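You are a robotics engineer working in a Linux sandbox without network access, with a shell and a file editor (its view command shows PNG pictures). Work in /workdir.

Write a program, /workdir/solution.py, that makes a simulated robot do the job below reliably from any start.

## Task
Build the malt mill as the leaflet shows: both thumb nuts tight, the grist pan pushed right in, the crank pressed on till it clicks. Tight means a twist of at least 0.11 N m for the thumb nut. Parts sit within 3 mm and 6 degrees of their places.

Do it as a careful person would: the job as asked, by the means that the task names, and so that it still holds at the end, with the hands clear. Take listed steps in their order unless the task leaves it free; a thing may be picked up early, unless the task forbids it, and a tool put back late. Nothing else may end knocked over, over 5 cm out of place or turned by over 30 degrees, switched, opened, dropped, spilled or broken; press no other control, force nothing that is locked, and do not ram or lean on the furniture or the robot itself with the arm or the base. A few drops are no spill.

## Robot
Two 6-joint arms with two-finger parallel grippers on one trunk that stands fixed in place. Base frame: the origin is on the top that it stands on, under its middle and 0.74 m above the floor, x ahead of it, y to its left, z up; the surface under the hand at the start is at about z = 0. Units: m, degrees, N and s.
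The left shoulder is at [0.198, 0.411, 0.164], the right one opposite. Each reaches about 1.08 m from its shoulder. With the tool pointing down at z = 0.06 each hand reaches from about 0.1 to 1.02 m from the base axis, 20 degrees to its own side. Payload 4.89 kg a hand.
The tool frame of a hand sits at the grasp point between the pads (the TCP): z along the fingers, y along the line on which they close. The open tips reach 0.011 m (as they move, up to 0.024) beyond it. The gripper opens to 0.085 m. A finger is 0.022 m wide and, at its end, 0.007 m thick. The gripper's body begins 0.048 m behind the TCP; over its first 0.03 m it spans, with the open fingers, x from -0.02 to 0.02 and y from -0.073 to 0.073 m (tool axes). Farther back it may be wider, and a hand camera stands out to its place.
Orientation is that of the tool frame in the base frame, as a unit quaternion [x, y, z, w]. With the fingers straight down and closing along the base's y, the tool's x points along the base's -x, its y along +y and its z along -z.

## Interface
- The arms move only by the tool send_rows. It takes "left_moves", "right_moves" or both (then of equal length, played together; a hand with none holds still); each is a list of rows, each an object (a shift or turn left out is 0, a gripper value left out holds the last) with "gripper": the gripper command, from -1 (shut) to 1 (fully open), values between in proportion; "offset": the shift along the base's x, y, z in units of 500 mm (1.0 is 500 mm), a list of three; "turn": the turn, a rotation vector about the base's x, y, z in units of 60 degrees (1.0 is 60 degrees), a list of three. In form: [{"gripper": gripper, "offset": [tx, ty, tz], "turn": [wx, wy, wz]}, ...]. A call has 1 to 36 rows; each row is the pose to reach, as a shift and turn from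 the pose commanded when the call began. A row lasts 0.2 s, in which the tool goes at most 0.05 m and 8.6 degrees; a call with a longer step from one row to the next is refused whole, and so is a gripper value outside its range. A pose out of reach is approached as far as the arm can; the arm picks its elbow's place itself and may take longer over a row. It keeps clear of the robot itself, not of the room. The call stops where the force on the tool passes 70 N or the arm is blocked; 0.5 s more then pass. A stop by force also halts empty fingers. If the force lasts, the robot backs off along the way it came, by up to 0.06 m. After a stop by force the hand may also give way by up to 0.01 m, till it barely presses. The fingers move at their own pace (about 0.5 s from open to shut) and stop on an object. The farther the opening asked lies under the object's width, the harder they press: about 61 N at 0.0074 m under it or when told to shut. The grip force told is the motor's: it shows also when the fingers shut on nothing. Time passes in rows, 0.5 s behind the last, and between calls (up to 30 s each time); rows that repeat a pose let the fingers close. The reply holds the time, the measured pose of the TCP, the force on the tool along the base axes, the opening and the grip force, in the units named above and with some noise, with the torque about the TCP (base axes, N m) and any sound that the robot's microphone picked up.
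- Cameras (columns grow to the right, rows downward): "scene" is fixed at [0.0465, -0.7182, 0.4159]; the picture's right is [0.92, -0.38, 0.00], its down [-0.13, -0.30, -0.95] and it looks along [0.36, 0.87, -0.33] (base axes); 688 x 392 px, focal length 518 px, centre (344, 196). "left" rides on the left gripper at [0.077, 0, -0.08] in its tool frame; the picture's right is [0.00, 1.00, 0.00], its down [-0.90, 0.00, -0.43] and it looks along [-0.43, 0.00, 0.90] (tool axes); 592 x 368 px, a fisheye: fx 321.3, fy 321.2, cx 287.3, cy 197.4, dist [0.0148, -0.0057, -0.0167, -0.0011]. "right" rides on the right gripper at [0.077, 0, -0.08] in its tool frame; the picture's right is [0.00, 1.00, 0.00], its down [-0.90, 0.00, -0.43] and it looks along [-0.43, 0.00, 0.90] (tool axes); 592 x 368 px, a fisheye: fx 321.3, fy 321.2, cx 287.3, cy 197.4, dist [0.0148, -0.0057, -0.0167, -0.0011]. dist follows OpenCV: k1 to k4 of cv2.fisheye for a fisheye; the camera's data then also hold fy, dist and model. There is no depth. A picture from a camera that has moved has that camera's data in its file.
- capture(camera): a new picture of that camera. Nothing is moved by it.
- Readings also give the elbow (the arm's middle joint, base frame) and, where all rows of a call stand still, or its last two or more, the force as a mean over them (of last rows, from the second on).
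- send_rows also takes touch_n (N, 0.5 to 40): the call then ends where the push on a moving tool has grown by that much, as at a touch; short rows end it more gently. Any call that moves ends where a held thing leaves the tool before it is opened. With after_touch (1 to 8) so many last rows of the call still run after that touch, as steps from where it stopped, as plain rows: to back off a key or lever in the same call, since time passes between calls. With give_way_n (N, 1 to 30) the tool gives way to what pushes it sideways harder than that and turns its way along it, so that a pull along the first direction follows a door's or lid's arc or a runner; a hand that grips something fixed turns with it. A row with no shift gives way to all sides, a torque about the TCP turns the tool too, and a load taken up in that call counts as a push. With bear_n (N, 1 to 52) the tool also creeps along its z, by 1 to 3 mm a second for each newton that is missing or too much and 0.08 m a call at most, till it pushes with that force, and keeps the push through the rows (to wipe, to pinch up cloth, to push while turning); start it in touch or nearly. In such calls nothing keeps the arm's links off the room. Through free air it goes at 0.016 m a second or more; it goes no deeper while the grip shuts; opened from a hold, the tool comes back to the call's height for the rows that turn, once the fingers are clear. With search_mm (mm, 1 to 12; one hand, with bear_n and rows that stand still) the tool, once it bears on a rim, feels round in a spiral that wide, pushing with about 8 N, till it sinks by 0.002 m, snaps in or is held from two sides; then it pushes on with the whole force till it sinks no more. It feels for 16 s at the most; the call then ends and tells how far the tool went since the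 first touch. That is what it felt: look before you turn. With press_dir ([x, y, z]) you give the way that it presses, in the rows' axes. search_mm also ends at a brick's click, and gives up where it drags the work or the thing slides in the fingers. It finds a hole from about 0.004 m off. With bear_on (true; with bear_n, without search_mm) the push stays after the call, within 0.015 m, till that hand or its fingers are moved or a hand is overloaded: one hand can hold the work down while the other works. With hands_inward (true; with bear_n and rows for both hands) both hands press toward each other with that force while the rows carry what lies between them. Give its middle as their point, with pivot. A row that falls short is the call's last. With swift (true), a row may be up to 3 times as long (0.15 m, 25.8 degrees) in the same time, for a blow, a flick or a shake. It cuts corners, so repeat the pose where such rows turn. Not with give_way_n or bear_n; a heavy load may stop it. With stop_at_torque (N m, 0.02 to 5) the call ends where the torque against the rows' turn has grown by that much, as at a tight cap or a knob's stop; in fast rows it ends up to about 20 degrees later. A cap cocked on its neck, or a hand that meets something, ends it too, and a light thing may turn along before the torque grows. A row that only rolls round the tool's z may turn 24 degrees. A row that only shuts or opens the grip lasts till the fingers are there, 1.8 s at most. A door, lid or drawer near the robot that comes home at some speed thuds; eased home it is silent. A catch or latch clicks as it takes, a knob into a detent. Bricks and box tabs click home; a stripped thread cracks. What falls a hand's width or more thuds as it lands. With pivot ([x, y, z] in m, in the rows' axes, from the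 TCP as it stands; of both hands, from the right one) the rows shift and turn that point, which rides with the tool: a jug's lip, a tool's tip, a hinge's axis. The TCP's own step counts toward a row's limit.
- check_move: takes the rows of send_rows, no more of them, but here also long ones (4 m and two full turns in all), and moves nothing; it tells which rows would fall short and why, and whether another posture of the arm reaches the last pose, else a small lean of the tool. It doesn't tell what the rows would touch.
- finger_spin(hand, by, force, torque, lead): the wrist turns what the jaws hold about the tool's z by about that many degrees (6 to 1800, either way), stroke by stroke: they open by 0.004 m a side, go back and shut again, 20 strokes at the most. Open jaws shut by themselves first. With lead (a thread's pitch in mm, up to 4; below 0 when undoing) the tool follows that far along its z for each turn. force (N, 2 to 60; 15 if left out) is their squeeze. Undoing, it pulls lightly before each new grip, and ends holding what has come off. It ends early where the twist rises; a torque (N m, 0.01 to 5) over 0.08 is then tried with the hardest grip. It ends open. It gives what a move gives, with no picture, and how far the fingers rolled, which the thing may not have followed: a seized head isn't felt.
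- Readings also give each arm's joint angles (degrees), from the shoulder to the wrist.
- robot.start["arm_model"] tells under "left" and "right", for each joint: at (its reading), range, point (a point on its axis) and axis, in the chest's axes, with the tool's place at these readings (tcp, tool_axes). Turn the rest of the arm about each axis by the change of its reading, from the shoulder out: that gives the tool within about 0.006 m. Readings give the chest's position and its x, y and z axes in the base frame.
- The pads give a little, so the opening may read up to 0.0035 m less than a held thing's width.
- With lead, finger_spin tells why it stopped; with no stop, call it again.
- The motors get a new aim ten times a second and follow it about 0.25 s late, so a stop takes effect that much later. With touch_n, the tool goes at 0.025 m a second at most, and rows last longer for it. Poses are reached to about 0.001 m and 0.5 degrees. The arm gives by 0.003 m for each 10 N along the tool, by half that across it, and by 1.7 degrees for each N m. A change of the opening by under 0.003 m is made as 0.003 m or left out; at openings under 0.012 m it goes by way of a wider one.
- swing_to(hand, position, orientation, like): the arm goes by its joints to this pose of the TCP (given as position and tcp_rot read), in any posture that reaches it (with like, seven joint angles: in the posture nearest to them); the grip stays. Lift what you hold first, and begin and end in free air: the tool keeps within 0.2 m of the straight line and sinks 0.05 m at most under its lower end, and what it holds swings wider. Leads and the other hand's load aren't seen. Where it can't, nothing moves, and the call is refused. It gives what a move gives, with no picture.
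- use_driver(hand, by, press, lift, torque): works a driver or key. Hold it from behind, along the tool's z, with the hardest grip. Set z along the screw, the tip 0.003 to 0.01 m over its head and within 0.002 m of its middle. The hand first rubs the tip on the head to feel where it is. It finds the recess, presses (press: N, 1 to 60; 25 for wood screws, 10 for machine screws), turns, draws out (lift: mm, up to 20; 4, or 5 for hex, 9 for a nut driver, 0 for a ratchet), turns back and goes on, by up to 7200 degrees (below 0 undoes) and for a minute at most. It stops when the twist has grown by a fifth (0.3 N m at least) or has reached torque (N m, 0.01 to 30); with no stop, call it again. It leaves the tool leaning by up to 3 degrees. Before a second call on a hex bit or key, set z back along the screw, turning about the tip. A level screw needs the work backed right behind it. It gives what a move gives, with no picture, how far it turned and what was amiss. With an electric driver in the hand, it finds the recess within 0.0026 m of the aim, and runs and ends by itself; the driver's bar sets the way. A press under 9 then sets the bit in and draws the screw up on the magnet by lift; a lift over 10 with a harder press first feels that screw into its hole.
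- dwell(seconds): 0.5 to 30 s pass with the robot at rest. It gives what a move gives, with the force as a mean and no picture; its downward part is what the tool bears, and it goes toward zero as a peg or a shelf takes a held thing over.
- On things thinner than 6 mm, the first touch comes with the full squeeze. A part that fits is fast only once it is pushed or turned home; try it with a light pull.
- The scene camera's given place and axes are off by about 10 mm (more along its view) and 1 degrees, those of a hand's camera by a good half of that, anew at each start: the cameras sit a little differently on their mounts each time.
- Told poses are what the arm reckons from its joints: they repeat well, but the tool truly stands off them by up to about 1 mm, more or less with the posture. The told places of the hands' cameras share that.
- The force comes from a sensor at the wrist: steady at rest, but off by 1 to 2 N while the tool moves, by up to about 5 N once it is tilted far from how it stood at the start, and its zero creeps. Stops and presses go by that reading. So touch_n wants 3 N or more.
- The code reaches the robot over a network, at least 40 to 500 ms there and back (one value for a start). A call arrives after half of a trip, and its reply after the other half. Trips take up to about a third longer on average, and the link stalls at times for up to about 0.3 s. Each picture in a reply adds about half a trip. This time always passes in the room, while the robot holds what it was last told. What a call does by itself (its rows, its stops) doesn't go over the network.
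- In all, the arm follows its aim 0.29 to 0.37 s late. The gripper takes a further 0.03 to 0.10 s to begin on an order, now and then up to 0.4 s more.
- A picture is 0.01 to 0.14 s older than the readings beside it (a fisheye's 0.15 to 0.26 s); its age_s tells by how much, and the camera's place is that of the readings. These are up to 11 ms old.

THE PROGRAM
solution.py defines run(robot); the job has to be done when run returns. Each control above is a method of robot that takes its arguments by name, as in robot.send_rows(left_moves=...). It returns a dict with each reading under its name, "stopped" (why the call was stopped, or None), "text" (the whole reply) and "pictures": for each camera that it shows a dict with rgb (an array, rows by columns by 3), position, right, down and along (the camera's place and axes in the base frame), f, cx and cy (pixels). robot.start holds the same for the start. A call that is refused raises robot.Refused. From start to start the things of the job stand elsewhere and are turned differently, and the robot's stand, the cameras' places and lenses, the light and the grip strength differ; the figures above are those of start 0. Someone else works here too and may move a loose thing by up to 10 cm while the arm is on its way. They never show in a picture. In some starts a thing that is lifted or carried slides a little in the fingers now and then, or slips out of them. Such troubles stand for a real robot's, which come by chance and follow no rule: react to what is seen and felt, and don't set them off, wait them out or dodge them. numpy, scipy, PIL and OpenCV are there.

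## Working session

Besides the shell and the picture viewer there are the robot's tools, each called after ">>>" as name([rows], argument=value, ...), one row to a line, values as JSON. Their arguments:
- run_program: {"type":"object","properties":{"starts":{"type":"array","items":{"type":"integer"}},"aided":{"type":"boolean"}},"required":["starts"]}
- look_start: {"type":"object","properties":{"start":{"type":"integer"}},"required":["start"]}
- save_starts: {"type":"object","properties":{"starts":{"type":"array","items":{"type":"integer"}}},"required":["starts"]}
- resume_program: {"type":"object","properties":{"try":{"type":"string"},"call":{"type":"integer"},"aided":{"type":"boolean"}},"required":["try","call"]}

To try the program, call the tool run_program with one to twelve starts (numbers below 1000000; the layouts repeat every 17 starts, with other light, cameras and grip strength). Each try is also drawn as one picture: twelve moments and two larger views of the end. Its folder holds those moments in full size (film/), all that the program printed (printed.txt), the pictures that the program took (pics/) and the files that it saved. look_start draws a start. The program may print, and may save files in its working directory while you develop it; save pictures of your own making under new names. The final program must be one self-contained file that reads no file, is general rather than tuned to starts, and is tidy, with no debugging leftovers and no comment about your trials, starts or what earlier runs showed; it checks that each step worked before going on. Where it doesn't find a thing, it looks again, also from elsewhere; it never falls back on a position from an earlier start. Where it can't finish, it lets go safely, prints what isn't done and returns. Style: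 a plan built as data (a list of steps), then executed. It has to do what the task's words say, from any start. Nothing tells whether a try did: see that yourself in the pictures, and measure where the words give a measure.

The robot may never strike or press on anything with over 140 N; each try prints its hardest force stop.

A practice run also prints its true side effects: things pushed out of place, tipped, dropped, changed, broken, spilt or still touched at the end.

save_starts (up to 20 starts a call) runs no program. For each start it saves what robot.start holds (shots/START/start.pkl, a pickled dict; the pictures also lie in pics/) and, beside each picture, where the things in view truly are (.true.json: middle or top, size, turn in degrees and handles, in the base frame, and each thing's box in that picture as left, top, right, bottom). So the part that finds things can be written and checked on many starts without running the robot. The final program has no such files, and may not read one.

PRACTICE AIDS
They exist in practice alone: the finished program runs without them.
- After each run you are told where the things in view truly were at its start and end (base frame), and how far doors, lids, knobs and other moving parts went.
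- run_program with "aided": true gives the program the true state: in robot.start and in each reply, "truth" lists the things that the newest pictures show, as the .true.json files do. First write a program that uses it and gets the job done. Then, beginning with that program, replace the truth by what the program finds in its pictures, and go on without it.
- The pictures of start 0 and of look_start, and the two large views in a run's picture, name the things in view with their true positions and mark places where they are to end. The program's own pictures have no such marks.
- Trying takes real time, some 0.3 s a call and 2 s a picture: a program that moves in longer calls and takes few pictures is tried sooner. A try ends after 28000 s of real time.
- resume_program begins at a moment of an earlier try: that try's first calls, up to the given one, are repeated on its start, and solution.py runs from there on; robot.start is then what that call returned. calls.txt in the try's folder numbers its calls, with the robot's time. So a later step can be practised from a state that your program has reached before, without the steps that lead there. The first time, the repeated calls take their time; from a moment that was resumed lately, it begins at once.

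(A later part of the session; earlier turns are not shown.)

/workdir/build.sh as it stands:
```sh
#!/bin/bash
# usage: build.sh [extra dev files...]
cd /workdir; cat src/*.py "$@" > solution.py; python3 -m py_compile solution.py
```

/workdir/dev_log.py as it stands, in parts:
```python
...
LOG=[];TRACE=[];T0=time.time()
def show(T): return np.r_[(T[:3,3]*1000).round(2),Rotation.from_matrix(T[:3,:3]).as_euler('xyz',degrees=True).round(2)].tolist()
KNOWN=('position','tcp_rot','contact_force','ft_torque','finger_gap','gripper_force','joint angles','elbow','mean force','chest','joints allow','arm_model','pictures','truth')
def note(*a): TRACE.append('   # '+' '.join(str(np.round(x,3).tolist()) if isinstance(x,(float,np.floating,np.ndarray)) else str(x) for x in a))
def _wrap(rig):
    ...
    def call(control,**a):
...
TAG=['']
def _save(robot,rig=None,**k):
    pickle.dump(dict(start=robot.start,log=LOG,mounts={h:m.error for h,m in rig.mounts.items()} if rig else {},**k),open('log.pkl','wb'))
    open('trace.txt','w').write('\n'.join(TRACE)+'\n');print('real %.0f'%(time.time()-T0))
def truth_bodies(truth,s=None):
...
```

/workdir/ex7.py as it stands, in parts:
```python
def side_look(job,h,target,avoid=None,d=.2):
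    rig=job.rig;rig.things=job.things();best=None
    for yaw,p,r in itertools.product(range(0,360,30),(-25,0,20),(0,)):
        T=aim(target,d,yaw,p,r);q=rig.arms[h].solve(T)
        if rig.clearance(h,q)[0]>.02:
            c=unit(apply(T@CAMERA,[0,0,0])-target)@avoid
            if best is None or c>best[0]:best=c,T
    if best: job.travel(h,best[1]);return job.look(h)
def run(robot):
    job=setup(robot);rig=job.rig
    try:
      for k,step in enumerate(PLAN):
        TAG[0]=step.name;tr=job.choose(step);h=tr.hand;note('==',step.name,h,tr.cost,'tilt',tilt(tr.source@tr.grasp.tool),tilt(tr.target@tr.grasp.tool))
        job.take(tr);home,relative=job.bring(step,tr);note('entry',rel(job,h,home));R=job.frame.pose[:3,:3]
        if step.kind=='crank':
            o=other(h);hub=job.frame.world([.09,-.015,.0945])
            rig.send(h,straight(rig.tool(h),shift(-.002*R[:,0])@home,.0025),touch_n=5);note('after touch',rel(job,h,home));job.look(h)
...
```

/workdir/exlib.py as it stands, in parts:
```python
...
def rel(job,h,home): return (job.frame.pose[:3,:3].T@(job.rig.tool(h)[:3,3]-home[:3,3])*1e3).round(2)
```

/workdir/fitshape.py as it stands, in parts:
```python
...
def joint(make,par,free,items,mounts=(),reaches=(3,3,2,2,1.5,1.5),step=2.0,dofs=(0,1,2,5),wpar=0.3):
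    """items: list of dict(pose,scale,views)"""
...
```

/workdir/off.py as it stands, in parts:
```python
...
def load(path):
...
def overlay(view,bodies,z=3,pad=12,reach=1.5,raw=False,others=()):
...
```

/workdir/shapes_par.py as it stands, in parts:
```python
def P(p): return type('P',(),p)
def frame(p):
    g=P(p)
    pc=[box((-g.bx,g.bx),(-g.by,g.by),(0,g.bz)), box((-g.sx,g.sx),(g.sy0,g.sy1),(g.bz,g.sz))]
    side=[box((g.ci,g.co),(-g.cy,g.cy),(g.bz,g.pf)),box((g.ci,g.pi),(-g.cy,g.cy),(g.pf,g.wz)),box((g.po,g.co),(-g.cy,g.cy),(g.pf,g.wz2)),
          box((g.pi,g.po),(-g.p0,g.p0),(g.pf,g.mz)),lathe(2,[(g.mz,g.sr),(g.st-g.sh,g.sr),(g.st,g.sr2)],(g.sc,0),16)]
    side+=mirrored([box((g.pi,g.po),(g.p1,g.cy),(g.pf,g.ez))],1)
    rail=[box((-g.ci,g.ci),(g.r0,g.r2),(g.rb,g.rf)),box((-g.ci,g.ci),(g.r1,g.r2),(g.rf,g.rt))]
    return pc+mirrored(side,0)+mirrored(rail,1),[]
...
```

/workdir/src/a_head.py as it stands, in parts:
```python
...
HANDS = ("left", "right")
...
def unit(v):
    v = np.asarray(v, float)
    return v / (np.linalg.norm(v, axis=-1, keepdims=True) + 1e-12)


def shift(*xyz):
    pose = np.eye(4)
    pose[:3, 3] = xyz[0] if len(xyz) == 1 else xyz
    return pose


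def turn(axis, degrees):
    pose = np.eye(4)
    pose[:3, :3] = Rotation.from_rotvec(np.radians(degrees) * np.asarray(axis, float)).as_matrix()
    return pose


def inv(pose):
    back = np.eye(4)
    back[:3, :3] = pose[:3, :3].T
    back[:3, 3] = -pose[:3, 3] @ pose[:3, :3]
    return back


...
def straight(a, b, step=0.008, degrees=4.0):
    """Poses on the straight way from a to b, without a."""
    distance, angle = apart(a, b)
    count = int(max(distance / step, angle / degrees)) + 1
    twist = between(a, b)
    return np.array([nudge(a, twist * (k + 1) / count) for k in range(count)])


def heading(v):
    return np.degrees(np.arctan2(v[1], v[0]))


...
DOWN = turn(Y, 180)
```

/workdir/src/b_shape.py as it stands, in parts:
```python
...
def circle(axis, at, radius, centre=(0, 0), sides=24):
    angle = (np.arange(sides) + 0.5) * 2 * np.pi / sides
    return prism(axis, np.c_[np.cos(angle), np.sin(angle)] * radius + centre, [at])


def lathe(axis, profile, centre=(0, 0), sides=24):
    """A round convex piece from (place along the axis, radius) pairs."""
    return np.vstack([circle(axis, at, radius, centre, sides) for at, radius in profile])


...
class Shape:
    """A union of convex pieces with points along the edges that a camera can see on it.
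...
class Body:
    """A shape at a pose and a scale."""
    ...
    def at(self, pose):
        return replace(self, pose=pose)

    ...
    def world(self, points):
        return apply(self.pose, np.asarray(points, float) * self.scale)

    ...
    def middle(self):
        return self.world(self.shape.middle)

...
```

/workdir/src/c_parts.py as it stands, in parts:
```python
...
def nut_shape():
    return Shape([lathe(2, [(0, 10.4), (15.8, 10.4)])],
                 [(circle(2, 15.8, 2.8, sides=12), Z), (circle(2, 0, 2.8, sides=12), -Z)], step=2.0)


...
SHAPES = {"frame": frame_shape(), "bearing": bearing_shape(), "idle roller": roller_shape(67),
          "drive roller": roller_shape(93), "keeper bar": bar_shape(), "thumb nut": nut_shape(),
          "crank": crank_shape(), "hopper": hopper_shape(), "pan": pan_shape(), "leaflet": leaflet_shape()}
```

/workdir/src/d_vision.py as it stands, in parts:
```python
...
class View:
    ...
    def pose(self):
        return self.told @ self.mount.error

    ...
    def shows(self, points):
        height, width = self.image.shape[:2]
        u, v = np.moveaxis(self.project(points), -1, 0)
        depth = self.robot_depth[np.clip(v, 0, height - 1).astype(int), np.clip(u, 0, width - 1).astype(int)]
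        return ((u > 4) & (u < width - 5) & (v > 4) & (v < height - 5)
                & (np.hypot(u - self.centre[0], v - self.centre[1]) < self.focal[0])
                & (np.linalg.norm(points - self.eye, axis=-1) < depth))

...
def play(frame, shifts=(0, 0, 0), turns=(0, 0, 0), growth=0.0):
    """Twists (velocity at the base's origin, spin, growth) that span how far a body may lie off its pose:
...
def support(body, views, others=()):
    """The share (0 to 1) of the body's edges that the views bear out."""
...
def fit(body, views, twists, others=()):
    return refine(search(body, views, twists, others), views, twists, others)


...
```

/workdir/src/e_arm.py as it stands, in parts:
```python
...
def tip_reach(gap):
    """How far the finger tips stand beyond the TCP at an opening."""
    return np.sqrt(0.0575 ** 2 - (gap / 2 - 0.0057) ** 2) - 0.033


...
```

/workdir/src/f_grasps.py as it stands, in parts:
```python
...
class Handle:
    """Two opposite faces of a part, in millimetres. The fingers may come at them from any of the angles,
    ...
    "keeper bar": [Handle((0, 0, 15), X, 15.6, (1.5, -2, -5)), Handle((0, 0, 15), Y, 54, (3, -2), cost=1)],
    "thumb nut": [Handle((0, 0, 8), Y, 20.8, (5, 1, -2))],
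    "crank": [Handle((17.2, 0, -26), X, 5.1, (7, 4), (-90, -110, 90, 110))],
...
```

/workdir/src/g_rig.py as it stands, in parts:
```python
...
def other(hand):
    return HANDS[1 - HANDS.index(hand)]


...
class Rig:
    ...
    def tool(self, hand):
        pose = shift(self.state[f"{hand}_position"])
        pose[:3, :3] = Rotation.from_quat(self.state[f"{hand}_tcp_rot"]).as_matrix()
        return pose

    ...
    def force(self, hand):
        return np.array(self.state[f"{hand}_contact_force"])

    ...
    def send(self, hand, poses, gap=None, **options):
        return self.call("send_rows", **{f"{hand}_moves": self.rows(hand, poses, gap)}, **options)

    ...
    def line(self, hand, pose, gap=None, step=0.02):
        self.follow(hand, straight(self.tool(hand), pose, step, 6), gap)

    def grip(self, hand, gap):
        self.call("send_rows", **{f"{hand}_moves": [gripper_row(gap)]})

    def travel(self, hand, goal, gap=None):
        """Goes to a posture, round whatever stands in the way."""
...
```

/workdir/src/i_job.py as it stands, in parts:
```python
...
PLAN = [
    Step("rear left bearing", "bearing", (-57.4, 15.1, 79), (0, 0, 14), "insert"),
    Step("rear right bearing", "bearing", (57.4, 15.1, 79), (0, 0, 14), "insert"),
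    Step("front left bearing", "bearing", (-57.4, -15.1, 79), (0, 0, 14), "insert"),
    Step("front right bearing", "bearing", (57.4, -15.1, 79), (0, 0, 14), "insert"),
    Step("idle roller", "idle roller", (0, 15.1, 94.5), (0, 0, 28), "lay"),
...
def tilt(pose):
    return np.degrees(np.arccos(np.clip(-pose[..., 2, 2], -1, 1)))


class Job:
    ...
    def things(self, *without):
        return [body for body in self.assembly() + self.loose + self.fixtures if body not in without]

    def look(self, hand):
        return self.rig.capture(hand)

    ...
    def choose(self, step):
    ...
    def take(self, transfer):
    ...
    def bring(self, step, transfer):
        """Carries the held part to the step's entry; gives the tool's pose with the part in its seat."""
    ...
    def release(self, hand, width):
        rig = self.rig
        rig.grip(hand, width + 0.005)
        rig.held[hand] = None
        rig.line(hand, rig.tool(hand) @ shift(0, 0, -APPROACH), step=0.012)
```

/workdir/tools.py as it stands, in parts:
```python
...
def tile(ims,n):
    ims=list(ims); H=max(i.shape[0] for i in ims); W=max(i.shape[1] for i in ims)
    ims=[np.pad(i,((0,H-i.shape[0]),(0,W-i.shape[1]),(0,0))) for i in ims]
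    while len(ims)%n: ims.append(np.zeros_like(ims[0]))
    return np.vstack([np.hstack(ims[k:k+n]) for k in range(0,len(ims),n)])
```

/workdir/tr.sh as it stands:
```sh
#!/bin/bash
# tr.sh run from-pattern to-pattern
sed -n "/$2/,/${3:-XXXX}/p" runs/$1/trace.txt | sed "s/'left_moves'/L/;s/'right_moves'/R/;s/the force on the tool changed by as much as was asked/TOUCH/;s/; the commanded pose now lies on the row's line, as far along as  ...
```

View /workdir/v/a.png

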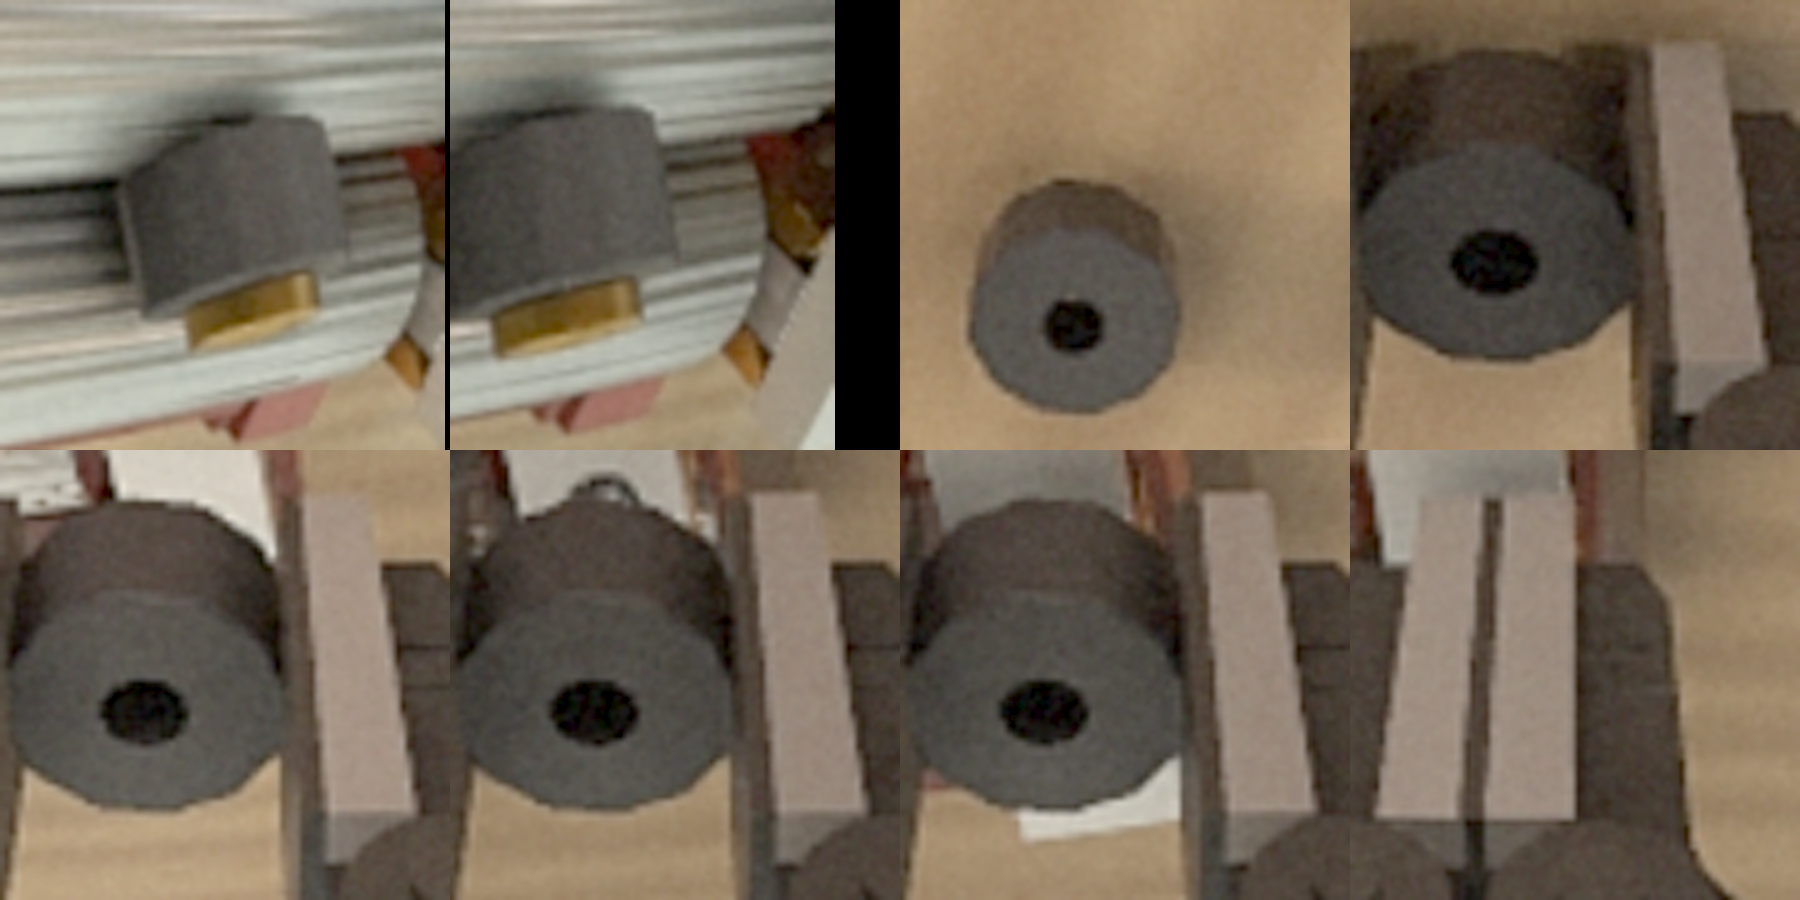

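```bash
cd /workdir
cat fitshape.py f3.py f4.py
```

```text
from off import *
exec(open('/workdir/shapes_par.py').read())
def joint(make,par,free,items,mounts=(),reaches=(3,3,2,2,1.5,1.5),step=2.0,dofs=(0,1,2,5),wpar=0.3):
    """items: list of dict(pose,scale,views)"""
    for reach in reaches:
        dV=[];shs={}
        def mk_(it):
            key=it.get('extra',None)
            if key not in shs:
                ex={} if key is None else dict(extra=key)
                pc,mk=make({**par,**ex}); sh=Shape(pc,mk,step);dV=[]
                for k in free:
                    p2={**par,**ex};p2[k]+=0.01; pc2,mk2=make(p2)
                    dV.append((np.vstack(list(pc2)+[o for o,_ in mk2])*MM-sh.corners)/0.01)
                shs[key]=sh,dV
            return shs[key]
        n=len(free)+7*len(items)+6*len(mounts); H=np.zeros((n,n));g=np.zeros(n);rs=[];ws=[]
        for i,it in enumerate(items):
            sh,dV=mk_(it);b=it['body']=Body(sh,it['pose'],it['scale'])
            for v in it['views']:
                e=Outline(b,v,it.get('others',()))
                if not len(e.index): continue
                o,c=e.nearest(reach); w=trust(o,c,reach)*e.weight
                pull=np.einsum('ikj,ij->ik',e.slope,e.across)
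                def motion(org): l=e.points-org;return np.c_[pull,np.cross(l,pull),(l*pull).sum(1)]
                J=np.zeros((len(o),n)); ia,ib=sh.ends[0][e.index],sh.ends[1][e.index]; s=sh.share[e.index]
                for k,d in enumerate(dV):
                    J[:,k]=np.einsum('ij,ij->i',(d[ia]*(1-s)+d[ib]*s)@b.pose[:3,:3].T*b.scale,pull)
                m=motion(b.pose[:3,3]); k0=len(free)+7*i
                for d in it.get('dofs',dofs): J[:,k0+d]=m[:,d]
                for j,mo in enumerate(mounts):
                    if v.mount is mo:
                        m=motion(v.pose[:3,3]);R=v.pose[:3,:3];k0=len(free)+7*len(items)+6*j
                        J[:,k0:k0+3]=-m[:,:3]@R;J[:,k0+3:k0+6]=-m[:,3:6]@R
                H+=J.T@(J*w[:,None]);g+=J.T@(w*o);rs.append(o);ws.append(w)
        H+=np.diag([wpar]*len(free)+([1e3]*3+[10]*3+[10])*len(items)+([1e3]*3+[10]*3)*len(mounts))
        x=np.linalg.solve(H,g)
        for k,f in enumerate(free):par[f]+=x[k]
        for i,it in enumerate(items):
            t=x[len(free)+7*i:][:7];it['pose']=nudge(it['pose'],t);it['scale']*=1+t[6]
        for j,mo in enumerate(mounts):
            t=x[len(free)+7*len(items)+6*j:][:6];mo.error=mo.error@nudge(np.eye(4),t)
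        r=np.concatenate(rs);w=np.concatenate(ws)
    sd=np.sqrt(np.diag(np.linalg.inv(H)))
    print('rms %.3f support %.2f'%(np.sqrt((w*r*r).sum()/w.sum()),w.mean()),{k:(round(float(par[k]),2) if sd[i]<.5 else '%.1f?'%par[k]) for i,k in enumerate(free)})
exec(open('fitshape.py').read())
out,_,_=pickle.load(open('f2.pkl','rb'));par=out['frame'];M=pickle.load(open('mounts006.pkl','rb'))
items=[];mounts=[];pads=[]
for k in 'bz sz pf wz wz2 mz ez st rb rf rt'.split():par[k]+=1.1
for s in (4,22,9,27,32,7):
    D,rig,V=load(f'runs/006_start{s}/log.pkl')
    F=[b for b in truth_bodies(D['start']['truth']) if b.kind=='frame'][0]
    for h in HANDS:
        vs=[v for v in V if v.hand==h and (v.tag=='frame' or v.tag=='survey' and v.shows(F.world(F.shape.points)).mean()>.9)];m=rig.mounts[h];m.error=M[s,h]
        b=refine(F.at(F.pose@shift(0,0,.0011)),vs,play(F.pose,(2,2,2),(0,0,1),.02),reaches=(3,3,2,2))
        items.append(dict(pose=b.pose@shift(0,0,-.0011),scale=b.scale,views=vs,dofs=(0,1,2,5,6),name=(s,h),truth=F));mounts.append(m)
        for v in (vs[0],vs[-1],[v for v in V if v.hand==h and v.tag=='shut'][0]):
            import copy;v=copy.copy(v);v.blockers=[];v.robot_depth=v.robot_depth*0+9;v.robot_depth[:]=9
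            pads.append(dict(pose=v.tool,scale=1,views=[v],dofs=(),extra=v.e['state'][h+'_finger_gap'],name=(s,h)))
    del D,V
joint(frame,par,[k for k in par if k not in('bx',)],items,mounts,step=3.5,reaches=(2,2,1.5,1.5))
for it,m in zip(items,mounts): print(it['name'],show(it['pose']),round(it['scale'],4),'| truth z',round(it['truth'].pose[2,3]*1e3),round(it['truth'].scale,4),show(m.error))
def pad(p):
    g=P(p);y=g.extra/2/MM;t=tip_reach(g.extra)/MM if g.extra>.01 else tip_reach(0)/MM+g.d;y+=g.dy*(g.extra>.01)
    return mirrored([box((-g.x,g.x),(y+g.y0,y+g.y1),(t+g.z0,t+g.z1))],1),[]
pp=dict(x=11,y0=.7,y1=6.8,z0=-37.5,z1=-2.3,d=0,dy=0)
joint(pad,pp,list(pp),pads,step=1.2,reaches=(4,3,3,2,2,1.5,1.5))
for k in range(0,len(pads),3):
    T=[]
    for it in pads[k:k+3]:
        v=it['views'][0];b=refine(it['body'],[v],play(v.tool,(3,3,3)));T.append((np.round((inv(v.tool)@b.pose)[:3,3]*1e3,2).tolist(),round(float(support(b,[v])),2)))
    print(pads[k]['name'],T)
wr('v/a.png',tile([overlay(it['views'][0],[it['body']],z=3,pad=25)[:,:330] for it in pads[::3]+pads[2::3]],6))
pickle.dump((par,pp,{it['name']:(it['pose'],it['scale'],m.error) for it,m in zip(items,mounts)}),open('f3.pkl','wb'))
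exec(open('fitshape.py').read())
L=pickle.load(open('runs/003_start4/log.pkl','rb'))
out,_,_=pickle.load(open('f2.pkl','rb'));_,_,R=pickle.load(open('f3.pkl','rb'))
M={h:Mount(CAMERA.copy(),R[4,h][2]) for h in HANDS};S=1.0173;z0=-.0098
V=[View(l['pic'],M[l['cam']]) for l in L]
for v in V: v.blockers=[(Body(finger_pads(.085),v.tool),1e-3)]
D,rig,V6=load('runs/006_start4/log.pkl')
for h in HANDS: rig.mounts[h].error=M[h].error
TB=truth_bodies(D['start']['truth']);ims=[]
def do(name,make,kind,near,vs,fixed=(),dofs=(0,1,5),showv=(0,1),dz=0):
    b=min([b for b in TB if b.kind==kind],key=lambda b:np.linalg.norm(b.pose[:2,3]-near));b=replace(b,scale=S)
    if 2 not in dofs:b.pose[2,3]=z0
    views=[V[i] for i in vs]
    b=fit(b,views,play(shift(b.middle),(3,3,2*(2 in dofs)),(0,0,3)))
    it=dict(pose=b.pose,scale=S,views=views,dofs=dofs);par=out[name]
    joint(make,par,[k for k in par if k not in fixed],[it],step=1.5,reaches=(4,3,3,2,2,2,1.5))
    print('  ',name,show(it['pose']))
    for i in showv: ims.append(overlay(views[i],[it['body']],390))
do('nut',nut,'thumb nut',(.321,-.15),[15,16,0,1,2,7],dofs=(0,1),showv=(0,1))
do('drive',roller,'drive roller',(0,0),[17,18,19],dofs=(0,1,2,5))
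do('idle',roller,'idle roller',(0,0),[17,18,19],dofs=(0,1,2,5),showv=(1,),fixed=('e0',))
do('crank',crank,'crank',(0,0),[11,12,13,14],dofs=(0,1,2,5),showv=(0,1,2,3))
do('hopper',hopper,'hopper',(0,0),[32,33,34,35,36],showv=(0,1,3))
do('pan',pan,'pan',(0,0),[29,30,31],fixed=('c',))
do('bar',bar,'keeper bar',(.333,.266),[25,26,27,28],showv=(1,3))
do('bearing',bearing,'bearing',(.246,.218),[20,21,22,23,24],showv=(0,1,2,3))
wr('v/a.png',tile(ims,5))
for t in D['start']['truth']: print(t['name'],(np.array(t['size'])*1e3/S).round(1),t['foot_top_z'])
```

```bash
cd /workdir && cat > /tmp/n2.py <<'E'
exec(open('/workdir/fitshape.py').read())
def nut2(p):
    g=P(p);return [lathe(2,[(g.c,g.r),(g.h,g.r)]),lathe(2,[(0,g.rc),(g.c,g.rc)])],[(circle(2,g.h,g.rh,sides=12),Z)]
par=dict(c=3,r=10.5,h=16,rc=7,rh=2.9);items=[];ims=[]
for s in (15,32,4,21):
    D,rig,V=load(f'/workdir/runs/009_start{s}/log.pkl');Fp,S=D['job']['frame']
    tb=[b for e in D['log'][:12] for b in truth_bodies(e['truth'] or D['start']['truth'],S) if b.kind=='thumb nut']
    seen=[]
    for b in tb:
        if any(np.linalg.norm(b.middle-c)<.01 for c in seen):continue
        seen.append(b.middle);b.pose[2,3]=Fp[2,3];b.shape=Shape(*nut2(par))
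        vs=[]
        for i,v in enumerate(V):
            t=[t for t in v.e['truth'] or [] if t['name']=='thumb nut' and np.linalg.norm(np.array(t['centre'])-b.middle)<.003]
            if t and np.linalg.norm(v.eye-b.middle)<.27 and v.shows(b.middle[None])[0] and v.e['state'][v.hand+'_gripper_force']<20 or (t and 'nut' in v.tag):vs.append(v)
        for h in HANDS:
            w=[v for v in vs if v.hand==h]
            if len(w)>1:
                c=fit(b,w,play(shift(b.middle),(2,2,0)));items.append(dict(pose=c.pose,scale=S,views=w,dofs=(0,1)));print(s,h,len(w),support(c,w))
joint(nut2,par,list(par),items,step=1.0,reaches=(3,3,2,2,1.5,1.5))
for it in items:
    for v in sorted(it['views'],key=lambda v:np.linalg.norm(v.eye-it['body'].middle))[:2]: ims.append(overlay(v,[it['body']],220))
wr('/workdir/v/a.png',tile(ims[:24],8))
E
python3 /tmp/n2.py
```

```text
15 left 7 0.5405437565694943
15 right 3 0.31702080803778415
15 left 3 0.42805914564268965
32 left 10 0.47594197254543247
32 right 3 0.32745138757905506
32 left 4 0.33787877181101167
4 right 2 0.5739257776752495
rms 0.307 support 0.34 {'c': 4.48, 'r': 10.4, 'h': 16.4, 'rc': 6.24, 'rh': 2.99}
```

View /workdir/v/a.png

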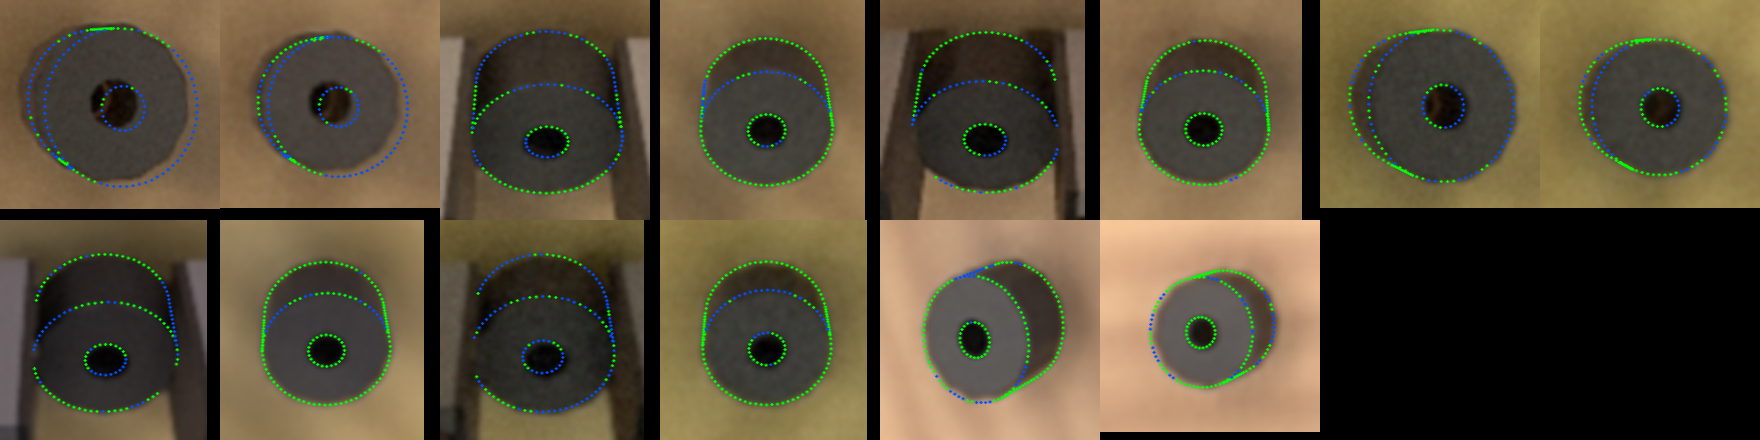

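```bash
cd /workdir && python3 - <<'E'
import re
s=open('src/c_parts.py').read()
s=s.replace("""    return Shape([lathe(2, [(0, 10.4), (15.8, 10.4)])],
                 [(circle(2, 15.8, 2.8, sides=12), Z), (circle(2, 0, 2.8, sides=12), -Z)], step=2.0)""",
"""    return Shape([lathe(2, [(4.4, 10.4), (16.4, 10.4)]), lathe(2, [(0, 6.6), (4.4, 6.6)], sides=16)],
                 [(circle(2, 16.4, 3, sides=12), Z), (circle(2, 0, 3, sides=12), -Z)], step=1.5)""")
open('src/c_parts.py','w').write(s)
s=open('src/f_grasps.py').read()
s=s.replace('Handle((0, 0, 8), Y, 20.8, (5, 1, -2))','Handle((0, 0, 10.4), Y, 20.8, (5, 1, -2))')
open('src/f_grasps.py','w').write(s)
E
sed -n '155,162p;198,202p' runs/009_start15/calls.txt | cut -c1-200; grep -n "^15[5-9] " runs/009_start15/trace.txt | cut -c1-150
python3 - <<'E'
import pickle
D=pickle.load(open('/workdir/runs/009_start15/log.pkl','rb'))
print(D['start']['arm_model']['left']['range'])
print(D['start']['text'][:1500])
E
```

```text
155 284.6 s send_rows
156 285.7 s send_rows
157 287.5 s send_rows
158 287.8 s capture
159 292.5 s send_rows
160 296.6 s send_rows
161 296.7 s capture
162 297.9 s send_rows
198 390.3 s send_rows
199 390.4 s capture
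200 395.4 s send_rows
201 395.5 s capture
202 396.9 s send_rows
240:155 t284.6  {'left_moves': 10, 'touch_n': 4} [361.6, -25.2, 131.4] F[0.1, -0.4, 0.6] gap15.5 g60.6 {'stopped in row 10 (left hand)': "the force on
242:156 t285.7  {'left_moves': 1} [361.6, -25.2, 131.4] F[0.1, -0.4, 0.1] gap21.1 g0.0
243:157 t287.5  {'left_moves': 6} [380.5, -23.6, 178.0] F[-0.3, 0.1, -0.1] gap21.1 g0.1
244:158 capture left [48] right keeper bar
247:159 t292.5  {'right_moves': 3} [388.0, -654.6, 366.6] F[0.5, 0.2, -0.4] gap21.1 g0.0
[[-170.0, 170.0], [-95.0, 112.0], [0.0, 0.0], [2.0, 164.0], [-66.0, 273.0], [-170.0, 170.0], [-175.0, 175.0]]
t: 0.0
left_position: [0.5183, 0.2151, 0.3245]
left_tcp_rot: [0.0, 1.0, 0.0, 0.0]
left_contact_force: [0.0, 0.0, 0.0]
left_ft_torque: [0.0, 0.0, 0.0]
left_finger_gap: 0.0853
left_gripper_force: 0.0
left_joint angles: [8.6, -1.0, 0.0, 94.3, 93.3, 90.0, 8.6]
left_elbow: [0.0509, 0.414, 0.5891]
right_position: [0.5226, -0.2047, 0.322]
right_tcp_rot: [0.0, 1.0, 0.002, 0.0]
right_contact_force: [0.0, 0.0, 0.0]
right_ft_torque: [0.0, 0.0, 0.0]
right_finger_gap: 0.0853
right_gripper_force: 0.1
right_joint angles: [9.6, 0.1, 0.0, 93.6, 93.7, 89.8, 9.7]
right_elbow: [0.0591, -0.413, 0.5891]
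chest position: [0.0001, 0.0001, 0.1638]
chest axes: [[1.0, 0.0, 0.0], [0.0, 1.0, 0.0], [0.0, 0.0, 1.0]]
```

```bash
cd /workdir && cat > ex8.py <<'E'
def resume(robot,path,upto):
    D=pickle.load(open(path,'rb'))
    st=dict(D['start']);st.update({k:v for k,v in robot.start.items() if k!='pictures'});robot.start=st
    job=Job(robot);rig=job.rig;_wrap(rig)
    for h in HANDS: rig.mounts[h].error=D['mounts'][h]
    Fp,S=D['job']['frame'];job.frame=Body(SHAPES['frame'],Fp,S,'frame');rig.table=Fp[2,3]
    job.mounted={s.name:D['job']['mounted'][s.name] for s in PLAN[:upto]}
    th={}
    for tr in [D['start']['truth']]+[e['truth'] or [] for e in D['log'][:12]]:
        for t in tr: th[(t['name'],tuple(np.round(t['centre'],2)))]=t
    B=truth_bodies(list(th.values()),S);job.fixtures=[b for b in B if b.kind=='leaflet']
    job.loose=[b for b in B if b.kind in [s.kind for s in PLAN[upto:]]]
    for b in job.loose: b.pose[2,3]=rig.table+{'crank':.0107,'idle roller':.0205,'drive roller':.0205}.get(b.kind,0)*b.scale
    rig.call('dwell',seconds=.5)
    return job
def measure(self,hand):
    rig=self.rig;view=self.look(hand);held=rig.held[hand].at(view.tool@rig.held[hand].pose)
    free=fit(held,[view],play(view.tool,(4,.3,4),(.5,5,.5)));note('in hand free',show(inv(held.pose)@free.pose),support(free,[view]),support(held,[view]))
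    others=self.things(self.frame)+[held]
    seen=fit(self.frame,[view],play(shift(self.frame.middle),(3,3,.2),(0,0,2)),others)
    note('frame',show(inv(self.frame.pose)@seen.pose),support(seen,[view],others));self.frame.pose=seen.pose
Job.measure=measure
def extra(r): return {k:v for k,v in r.items() if not any(w in k for w in KNOWN) and k not in('t','text')}
def run(robot):
    job=resume(robot,'/workdir/runs/009_start15/log.pkl',8);rig=job.rig
    try:
      for k,step in list(enumerate(PLAN))[8:11]:
        TAG[0]=step.name;tr=job.choose(step);h=tr.hand;note('==',step.name,h,tr.cost,'tilt',tilt(tr.source@tr.grasp.tool),tilt(tr.target@tr.grasp.tool))
        job.take(tr);home,relative=job.bring(step,tr);note('entry',rel(job,h,home));R=job.frame.pose[:3,:3]
        if step.kind=='crank':
            o=other(h);hub=job.frame.world([.09,-.015,.0945])
            rig.send(h,straight(rig.tool(h),shift(-.002*R[:,0])@home,.0025),touch_n=5);note('after touch',rel(job,h,home));job.look(h)
            back=shift(job.frame.world([-.068,-.0151,.074]))@shift(-R[:,0]*.011)@turn(Z,heading(R[:,0]))@DOWN@shift(0,0,-tip_reach(0))
            rig.grip(o,0);job.travel(o,shift(-R[:,0]*.02)@back,0);job.look(o);rig.line(o,shift(-R[:,0]*.004)@back)
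            rig.send(o,straight(rig.tool(o),shift(.004*R[:,0])@back,.002),touch_n=3);note('backstop',rel(job,o,back))
            for n in (10,15,20,25,30,36,42,50):
                r=rig.send(h,[rig.tool(h)]*4,bear_n=n,press_dir=list(-R[:,0]));note('bear',n,rel(job,h,home),rel(job,o,back),rig.force(o),r[h+'_ft_torque']);job.look(h)
                if 'click' in str(r.get('heard')):break
            rig.line(h,shift(R[:,0]*.001)@home);rig.line(o,shift(-R[:,0]*.02)@back);job.measure(h)
            rig.grip(h,.02);job.look(h);rig.held[h]=None;rig.call('dwell',seconds=5);job.look(h);rig.line(h,rig.tool(h)@shift(0,0,-.06));job.look(h)
            job.mounted[step.name]=shift(relative[:3,3]);side_look(job,h,hub,unit(R[:,0]-R[:,1]))
            note([t for t in LOG[-1]['truth'] if 'crank' in t['name'] or 'drive' in t['name'] or 'frame' in t['name']])
            continue
        rig.send(h,straight(rig.tool(h),shift(-.003*Z)@home,.0025),touch_n=4);note('after touch',rel(job,h,home));job.look(h)
        if k%2: rig.send(h,[rig.tool(h)]*3,bear_n=6,search_mm=2,press_dir=[0,0,-1]);note('after search',rel(job,h,home))
        for n in range(12):
            r=rig.call('finger_spin',hand=h,by=360,force=15,torque=.16,lead=1.0);note(rel(job,h,home),r[h+'_ft_torque'],r['stopped']);v=job.look(h)
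            b=Body(SHAPES[step.kind],job.frame.pose@relative@shift(0,0,.002),job.frame.scale);c=fit(b,[v],play(b.pose,(.3,.3,5)));note('nut',show(inv(job.frame.pose@relative)@c.pose),support(c,[v]),[t['foot_top_z'] for t in LOG[-1]['truth'] if 'nut' in t['name']])
            if r['stopped']:break
        job.release(h,tr.grasp.width);job.mounted[step.name]=relative;v=job.look(h)
    except Setback as e: print('SETBACK',TAG[0],e)
    _save(robot,rig,job=dict(frame=(job.frame.pose,job.frame.scale),mounted=job.mounted,loose=[(b.kind,b.pose) for b in job.loose]))
E
python3 - <<'E'
s=open('/workdir/ex7.py').read()
i=s.index('def run(')
open('/workdir/exlib.py','a').write(s[:i])
open('/workdir/ex7.py','w').write(s[i:])
E
./build.sh dev_log.py exlib.py ex8.py
```

```text
(no output)
```

>>> resume_program(try="009_start15", call=158, aided=true)

```text
start 15: the program ran to its end; ended at 728 s after 105 calls; force stops 0; side effects: none; picture: runs/010_start15/film.png
truly, at the start (base frame, m): mill frame middle [0.35, 0.031, 0.058], turned -86.0 degrees; bronze bearing middle [0.327, -0.118, 0.01], turned -132.0 degrees; bronze bearing middle [0.522, 0.285, 0.01], turned -177.0 degrees; bronze bearing middle [0.499, 0.057, 0.01], turned -64.0 degrees; bronze bearing middle [0.224, 0.368, 0.01], turned 38.0 degrees; drive roller middle [0.436, -0.169, 0.014], turned 10.0 degrees; idle roller middle [0.501, -0.144, 0.014], turned -170.0 degrees; keeper bar middle [0.196, 0.042, 0.004], turned -69.0 degrees; keeper bar middle [0.252, 0.464, 0.004], turned 133.0 degrees; malt hopper middle [0.312, 0.203, 0.045], turned 24.0 degrees; grist pan middle [0.413, 0.446, 0.014], turned 157.0 degrees; thumb nut middle [0.225, -0.076, 0.002], turned -93.0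 degrees; thumb nut middle [0.225, -0.153, 0.002], turned 15.0 degrees; mill crank middle [0.198, -0.309, 0.004], turned 23.0 degrees; leaflet middle [0.658, -0.272, 0.125], turned -83.0 degrees; roller cradle middle [0.467, -0.15, -0.001], turned -80.0 degrees
truly, at the end (base frame, m): mill frame middle [0.349, 0.032, 0.058], turned -87.0 degrees; bronze bearing middle [0.33, 0.089, 0.09], turned -87.0 degrees; bronze bearing middle [0.367, -0.025, 0.09], turned 94.0 degrees; bronze bearing middle [0.36, 0.091, 0.09], turned -87.0 degrees; bronze bearing middle [0.337, -0.027, 0.09], turned 94.0 degrees; drive roller middle [0.334, 0.019, 0.089], turned -177.0 degrees; idle roller middle [0.364, 0.033, 0.089], turned 4.0 degrees; keeper bar middle [0.345, 0.089, 0.106], turned -89.0 degrees; keeper bar middle [0.352, -0.026, 0.106], turned 98.0 degrees; malt hopper middle [0.31, 0.206, 0.045], turned 23.0 degrees; grist pan middle [0.413, 0.446, 0.014], turned 157.0 degrees; thumb nut middle [0.352, -0.026, 0.125], turned 145.0 degrees; thumb nut middle [0.345, 0.09, 0.125], turned 104.0 degrees; mill crank middle [0.34, -0.084, 0.056], turned 13.0 degrees; roller cradle middle [0.467, -0.15, -0.001], turned -80.0 degrees; leaflet middle [0.658, -0.272, 0.125], turned -83.0 degrees
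SETBACK crank the right arm didn't get through: it fell short
real 764
```

```bash
cd /workdir && ./tr.sh 010_start15 "== left thumb" XXX 330 | grep -v "capture\| {[LR]: [0-9]*} "
```

```text
   # == left thumb nut left 0.492 tilt 0.0 0.0
   # seen [1.04,-0.93,0.0,0.0,0.0,0.0] 0.589
   # held [0.67,-0.27,0.42,-0.05,-0.3,-0.13] 0.361 gap 21.1 21.048
   # in hand free [-0.53,0.41,-0.79,0.32,-0.89,-0.55] 0.451 0.342
   # frame [-0.0,0.51,-0.41,0.0,0.0,0.1] 0.481
   # in hand free [-0.32,0.42,-0.85,0.45,-1.93,-0.0] 0.483 0.388
   # frame [-1.56,-0.42,-0.42,0.0,0.0,0.04] 0.44
   # entry [0.23,0.38,11.26]
15 t311.8  {L: 6,touch_n: 4} [345.0,89.9,150.7] F[0.4,-4.4,-3.7] gap21.1 g60.8 {row 3 (left): "TOUCH"}
   # after touch [1.08,-0.38,6.06]
17 t330.4 finger_spin {hand: left,by: 360,force: 15,torque: 0.16,lead: 1.0} [346.5,89.9,152.8] F[0.1,-0.3,0.0] gap32.1 g0.1 {fingers rolled: 360.0,strokes: 3}
   # [1.19,1.11,8.16] [0.02,0.02,0.01] None
   # nut [0.39,0.62,2.9,0.0,0.0,0.0] 0.29 [[-0.007,0.01],[0.121,0.138]]
19 t357.5 finger_spin {hand: left,by: 360,force: 15,torque: 0.16,lead: 1.0} [345.6,89.7,151.4] F[0.3,-0.2,-0.6] gap30.8 g0.2 {fingers rolled: 360.0,strokes: 3}
   # [1.32,0.2,6.76] [-0.01,0.03,0.0] None
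   # nut [0.39,0.69,2.38,0.0,0.0,0.0] 0.266 [[-0.007,0.01],[0.12,0.137]]
21 t384.0 finger_spin {hand: left,by: 360,force: 15,torque: 0.16,lead: 1.0} [345.4,90.1,150.2] F[0.3,-0.2,-0.6] gap30.8 g0.1 {fingers rolled: 360.0,strokes: 3}
   # [0.91,0.03,5.56] [0.01,0.05,0.01] None
   # nut [0.39,0.71,1.18,0.0,0.0,0.0] 0.282 [[-0.007,0.01],[0.119,0.136]]
23 t410.8 finger_spin {hand: left,by: 360,force: 15,torque: 0.16,lead: 1.0} [345.6,89.7,149.3] F[0.5,-0.3,-0.5] gap30.8 g0.0 {fingers rolled: 360.0,strokes: 3}
   # [1.32,0.2,4.66] [0.01,0.06,0.01] None
   # nut [0.24,0.69,0.07,0.0,0.0,0.0] 0.313 [[-0.007,0.01],[0.118,0.135]]
25 t437.9 finger_spin {hand: left,by: 360,force: 15,torque: 0.16,lead: 1.0} [345.1,90.7,148.7] F[0.6,-0.5,-0.6] gap30.8 g0.0 {fingers rolled: 360.0,strokes: 3}
   # [0.29,-0.22,4.06] [0.06,0.08,0.01] None
   # nut [0.37,0.72,-1.05,0.0,0.0,0.0] 0.293 [[-0.007,0.01],[0.117,0.134]]
27 t471.4 finger_spin {hand: left,by: 360,force: 15,torque: 0.16,lead: 1.0} [345.4,89.9,147.9] F[0.0,0.2,-0.4] gap30.0 g0.0 {fingers rolled: 269.0,strokes: 4}
   # [1.11,0.02,3.26] [-0.05,-0.01,0.0] the twist at the wrist rose to the torque asked for
   # nut [-0.03,0.07,1.23,0.0,0.0,0.0] 0.494 [[-0.007,0.01],[0.116,0.133]]
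   # == right thumb nut right 0.492 tilt 0.0 0.0
   # seen [0.59,0.25,0.0,0.0,0.0,0.0] 0.528
   # held [-0.35,-0.36,-0.19,-0.22,0.07,0.01] 0.375 gap 21.6 21.048
   # in hand free [-0.57,-0.12,0.68,-0.11,1.2,0.36] 0.469 0.343
   # frame [1.04,0.56,0.43,0.0,0.0,-1.46] 0.408
   # in hand free [-0.78,0.02,0.62,0.24,1.73,-0.35] 0.455 0.417
   # frame [-0.0,-0.34,0.53,0.0,0.0,0.02] 0.428
   # entry [0.23,-0.32,11.28]
45 t500.1  {R: 6,touch_n: 4} [352.3,-25.9,151.4] F[0.6,-0.5,0.5] gap21.6 g60.9 {row 4 (right): "TOUCH"}
   # after touch [0.54,-0.14,5.18]
47 t504.6  {R: 3,bear_n: 6,search_mm: 2,press_dir: [0,0,-1]} [352.2,-25.9,151.4] F[0.5,-0.6,0.5] gap21.6 g60.7 {the right tool went since the first touch: [-0.0001,0.0,0.0],row 3 (right): it sank and bears again,or is held from two sides CM}
   # after search [0.54,-0.24,5.18]
48 t533.1 finger_spin {hand: right,by: 360,force: 15,torque: 0.16,lead: 1.0} [352.0,-25.8,149.9] F[0.0,0.0,-0.6] gap32.1 g0.0 {fingers rolled: 360.0,strokes: 4}
   # [0.43,-0.43,3.68] [0.02,0.0,0.03] None
   # nut [0.2,-0.43,4.0,0.0,0.0,0.0] 0.404 [[0.12,0.137],[0.116,0.133]]
50 t561.7 finger_spin {hand: right,by: 360,force: 15,torque: 0.16,lead: 1.0} [352.4,-26.0,149.0] F[0.4,0.2,-0.6] gap32.1 g0.2 {fingers rolled: 360.0,strokes: 4}
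   # [0.65,-0.04,2.78] [-0.02,0.05,0.02] None
   # nut [0.14,-0.63,2.93,0.0,0.0,0.0] 0.367 [[0.12,0.136],[0.116,0.133]]
52 t590.7 finger_spin {hand: right,by: 360,force: 15,torque: 0.16,lead: 1.0} [352.6,-25.8,147.9] F[0.4,0.1,-0.8] gap31.6 g0.0 {fingers rolled: 360.0,strokes: 4}
   # [0.46,0.17,1.68] [0.0,0.06,0.02] None
   # nut [-0.26,-0.39,2.31,0.0,0.0,0.0] 0.398 [[0.119,0.135],[0.116,0.133]]
54 t619.5 finger_spin {hand: right,by: 360,force: 15,torque: 0.16,lead: 1.0} [352.5,-25.8,147.5] F[-0.1,0.0,-0.7] gap31.6 g0.1 {fingers rolled: 360.0,strokes: 4}
   # [0.45,0.07,1.28] [0.02,0.02,0.01] None
   # nut [0.05,-0.37,1.17,0.0,0.0,0.0] 0.395 [[0.118,0.134],[0.116,0.133]]
56 t648.9 finger_spin {hand: right,by: 360,force: 15,torque: 0.16,lead: 1.0} [351.8,-25.9,146.1] F[0.5,0.4,-0.7] gap31.2 g0.0 {fingers rolled: 360.0,strokes: 4}
   # [0.52,-0.64,-0.12] [-0.04,0.07,0.01] None
   # nut [0.14,-0.44,0.01,0.0,0.0,0.0] 0.375 [[0.117,0.133],[0.116,0.133]]
58 t670.1 finger_spin {hand: right,by: 360,force: 15,torque: 0.16,lead: 1.0} [352.1,-26.2,145.8] F[0.3,0.3,-0.5] gap30.8 g0.0 {fingers rolled: 62.0,strokes: 4}
   # [0.83,-0.35,-0.42] [-0.02,0.05,0.02] the twist at the wrist rose to the torque asked for
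   # nut [-0.46,-0.01,-0.06,0.0,0.0,0.0] 0.425 [[0.116,0.133],[0.116,0.133]]
   # == crank right 2.411 tilt 20.0 20.0
   # seen [-0.43,0.0,-1.41,0.0,-0.59,-0.0] 0.391
   # held [-0.18,-0.08,-0.21,0.07,-0.69,-0.38] 0.347 gap 6.0 5.161
   # in hand free [-0.06,-0.51,0.14,-0.67,0.13,-0.0] 0.463 0.356
   # frame [0.0,1.12,0.14,0.0,0.0,-0.16] 0.443
   # in hand free [-0.08,-0.56,0.13,-0.84,0.2,-0.42] 0.452 0.349
   # frame [-0.14,0.17,0.31,0.0,0.0,0.01] 0.387
   # entry [19.24,0.39,-0.06]
75 t693.6  {R: 9,touch_n: 5} [372.4,-64.2,106.1] F[0.3,-2.2,-2.0] gap6.0 g59.5 {row 9 (right): "TOUCH"}
   # after touch [1.12,0.32,0.04]
81 t702.7  {L: 5,touch_n: 3} [331.0,115.7,92.9] F[0.0,3.2,0.3] gap0.0 g46.3 {row 2 (left): "TOUCH"}
   # backstop [-4.15,-0.56,-0.1]
82 t704.1  {R: 4,bear_n: 10,press_dir: [-0.046,0.999,-0.0]} [372.2,-63.7,105.9] F[1.7,-10.9,-1.2] gap6.0 g59.6
   # bear 10 [0.61,0.14,-0.16] [-4.25,-0.55,-0.1] [0.1,3.3,0.3] [0.1,0.14,0.21]
84 t705.8  {R: 4,bear_n: 15,press_dir: [-0.046,0.999,-0.0]} [372.5,-63.3,105.6] F[1.6,-14.0,-1.0] gap6.0 g59.2
   # bear 15 [0.22,0.46,-0.46] [-4.25,-0.55,-0.1] [-0.1,3.5,0.2] [0.01,0.05,0.3]
86 t707.5  {R: 4,bear_n: 20,press_dir: [-0.046,0.999,-0.0]} [372.6,-62.3,106.0] F[3.1,-19.5,-0.2] gap6.0 g59.9 {heard: snap}
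   # bear 20 [-0.77,0.6,-0.06] [-4.25,-0.55,-0.1] [0.2,3.3,0.3] [0.1,0.08,0.29]
88 t709.2  {R: 4,bear_n: 25,press_dir: [-0.046,0.999,-0.0]} [372.6,-62.2,105.9] F[3.3,-22.6,0.3] gap6.0 g60.0
   # bear 25 [-0.87,0.61,-0.16] [-4.25,-0.55,-0.1] [0.1,3.4,0.4] [0.05,0.11,0.32]
90 t710.8  {R: 4,bear_n: 30,press_dir: [-0.046,0.999,-0.0]} [372.8,-61.9,105.8] F[2.4,-28.8,1.3] gap6.0 g59.8
   # bear 30 [-1.16,0.82,-0.26] [-4.35,-0.55,-0.1] [0.2,3.7,0.2] [-0.05,0.15,0.39]
92 t712.4  {R: 4,bear_n: 36,press_dir: [-0.046,0.999,-0.0]} [373.0,-61.0,105.9] F[2.7,-35.0,2.9] gap6.0 g59.4
   # bear 36 [-2.05,1.06,-0.16] [-4.95,-0.52,-0.2] [-0.2,5.4,0.3] [-0.17,0.21,0.43]
94 t714.0  {R: 4,bear_n: 42,press_dir: [-0.046,0.999,-0.0]} [373.0,-60.1,107.0] F[3.3,-40.3,4.6] gap6.0 g59.8
   # bear 42 [-2.95,1.1,0.94] [-5.56,-0.69,-0.1] [-0.2,7.3,0.1] [-0.27,0.31,0.44]
96 t715.6  {R: 4,bear_n: 50,press_dir: [-0.046,0.999,-0.0]} [373.2,-59.6,107.6] F[4.3,-48.2,7.1] gap6.0 g60.2
   # bear 50 [-3.44,1.33,1.54] [-6.15,-0.57,-0.3] [-0.7,9.7,0.5] [-0.39,0.33,0.5]
   # in hand free [0.46,-0.25,0.37,-2.11,0.71,0.35] 0.454 0.234
   # frame [-0.74,-0.54,0.23,0.0,0.0,-0.1] 0.432
103 t726.0 dwell {seconds: 5} [330.7,131.0,93.7] F[0.2,-0.5,-0.4] gap0.0 g46.5 [372.5,-62.3,105.9] F[0.0,0.1,-0.9] gap20.0 g0.0
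```

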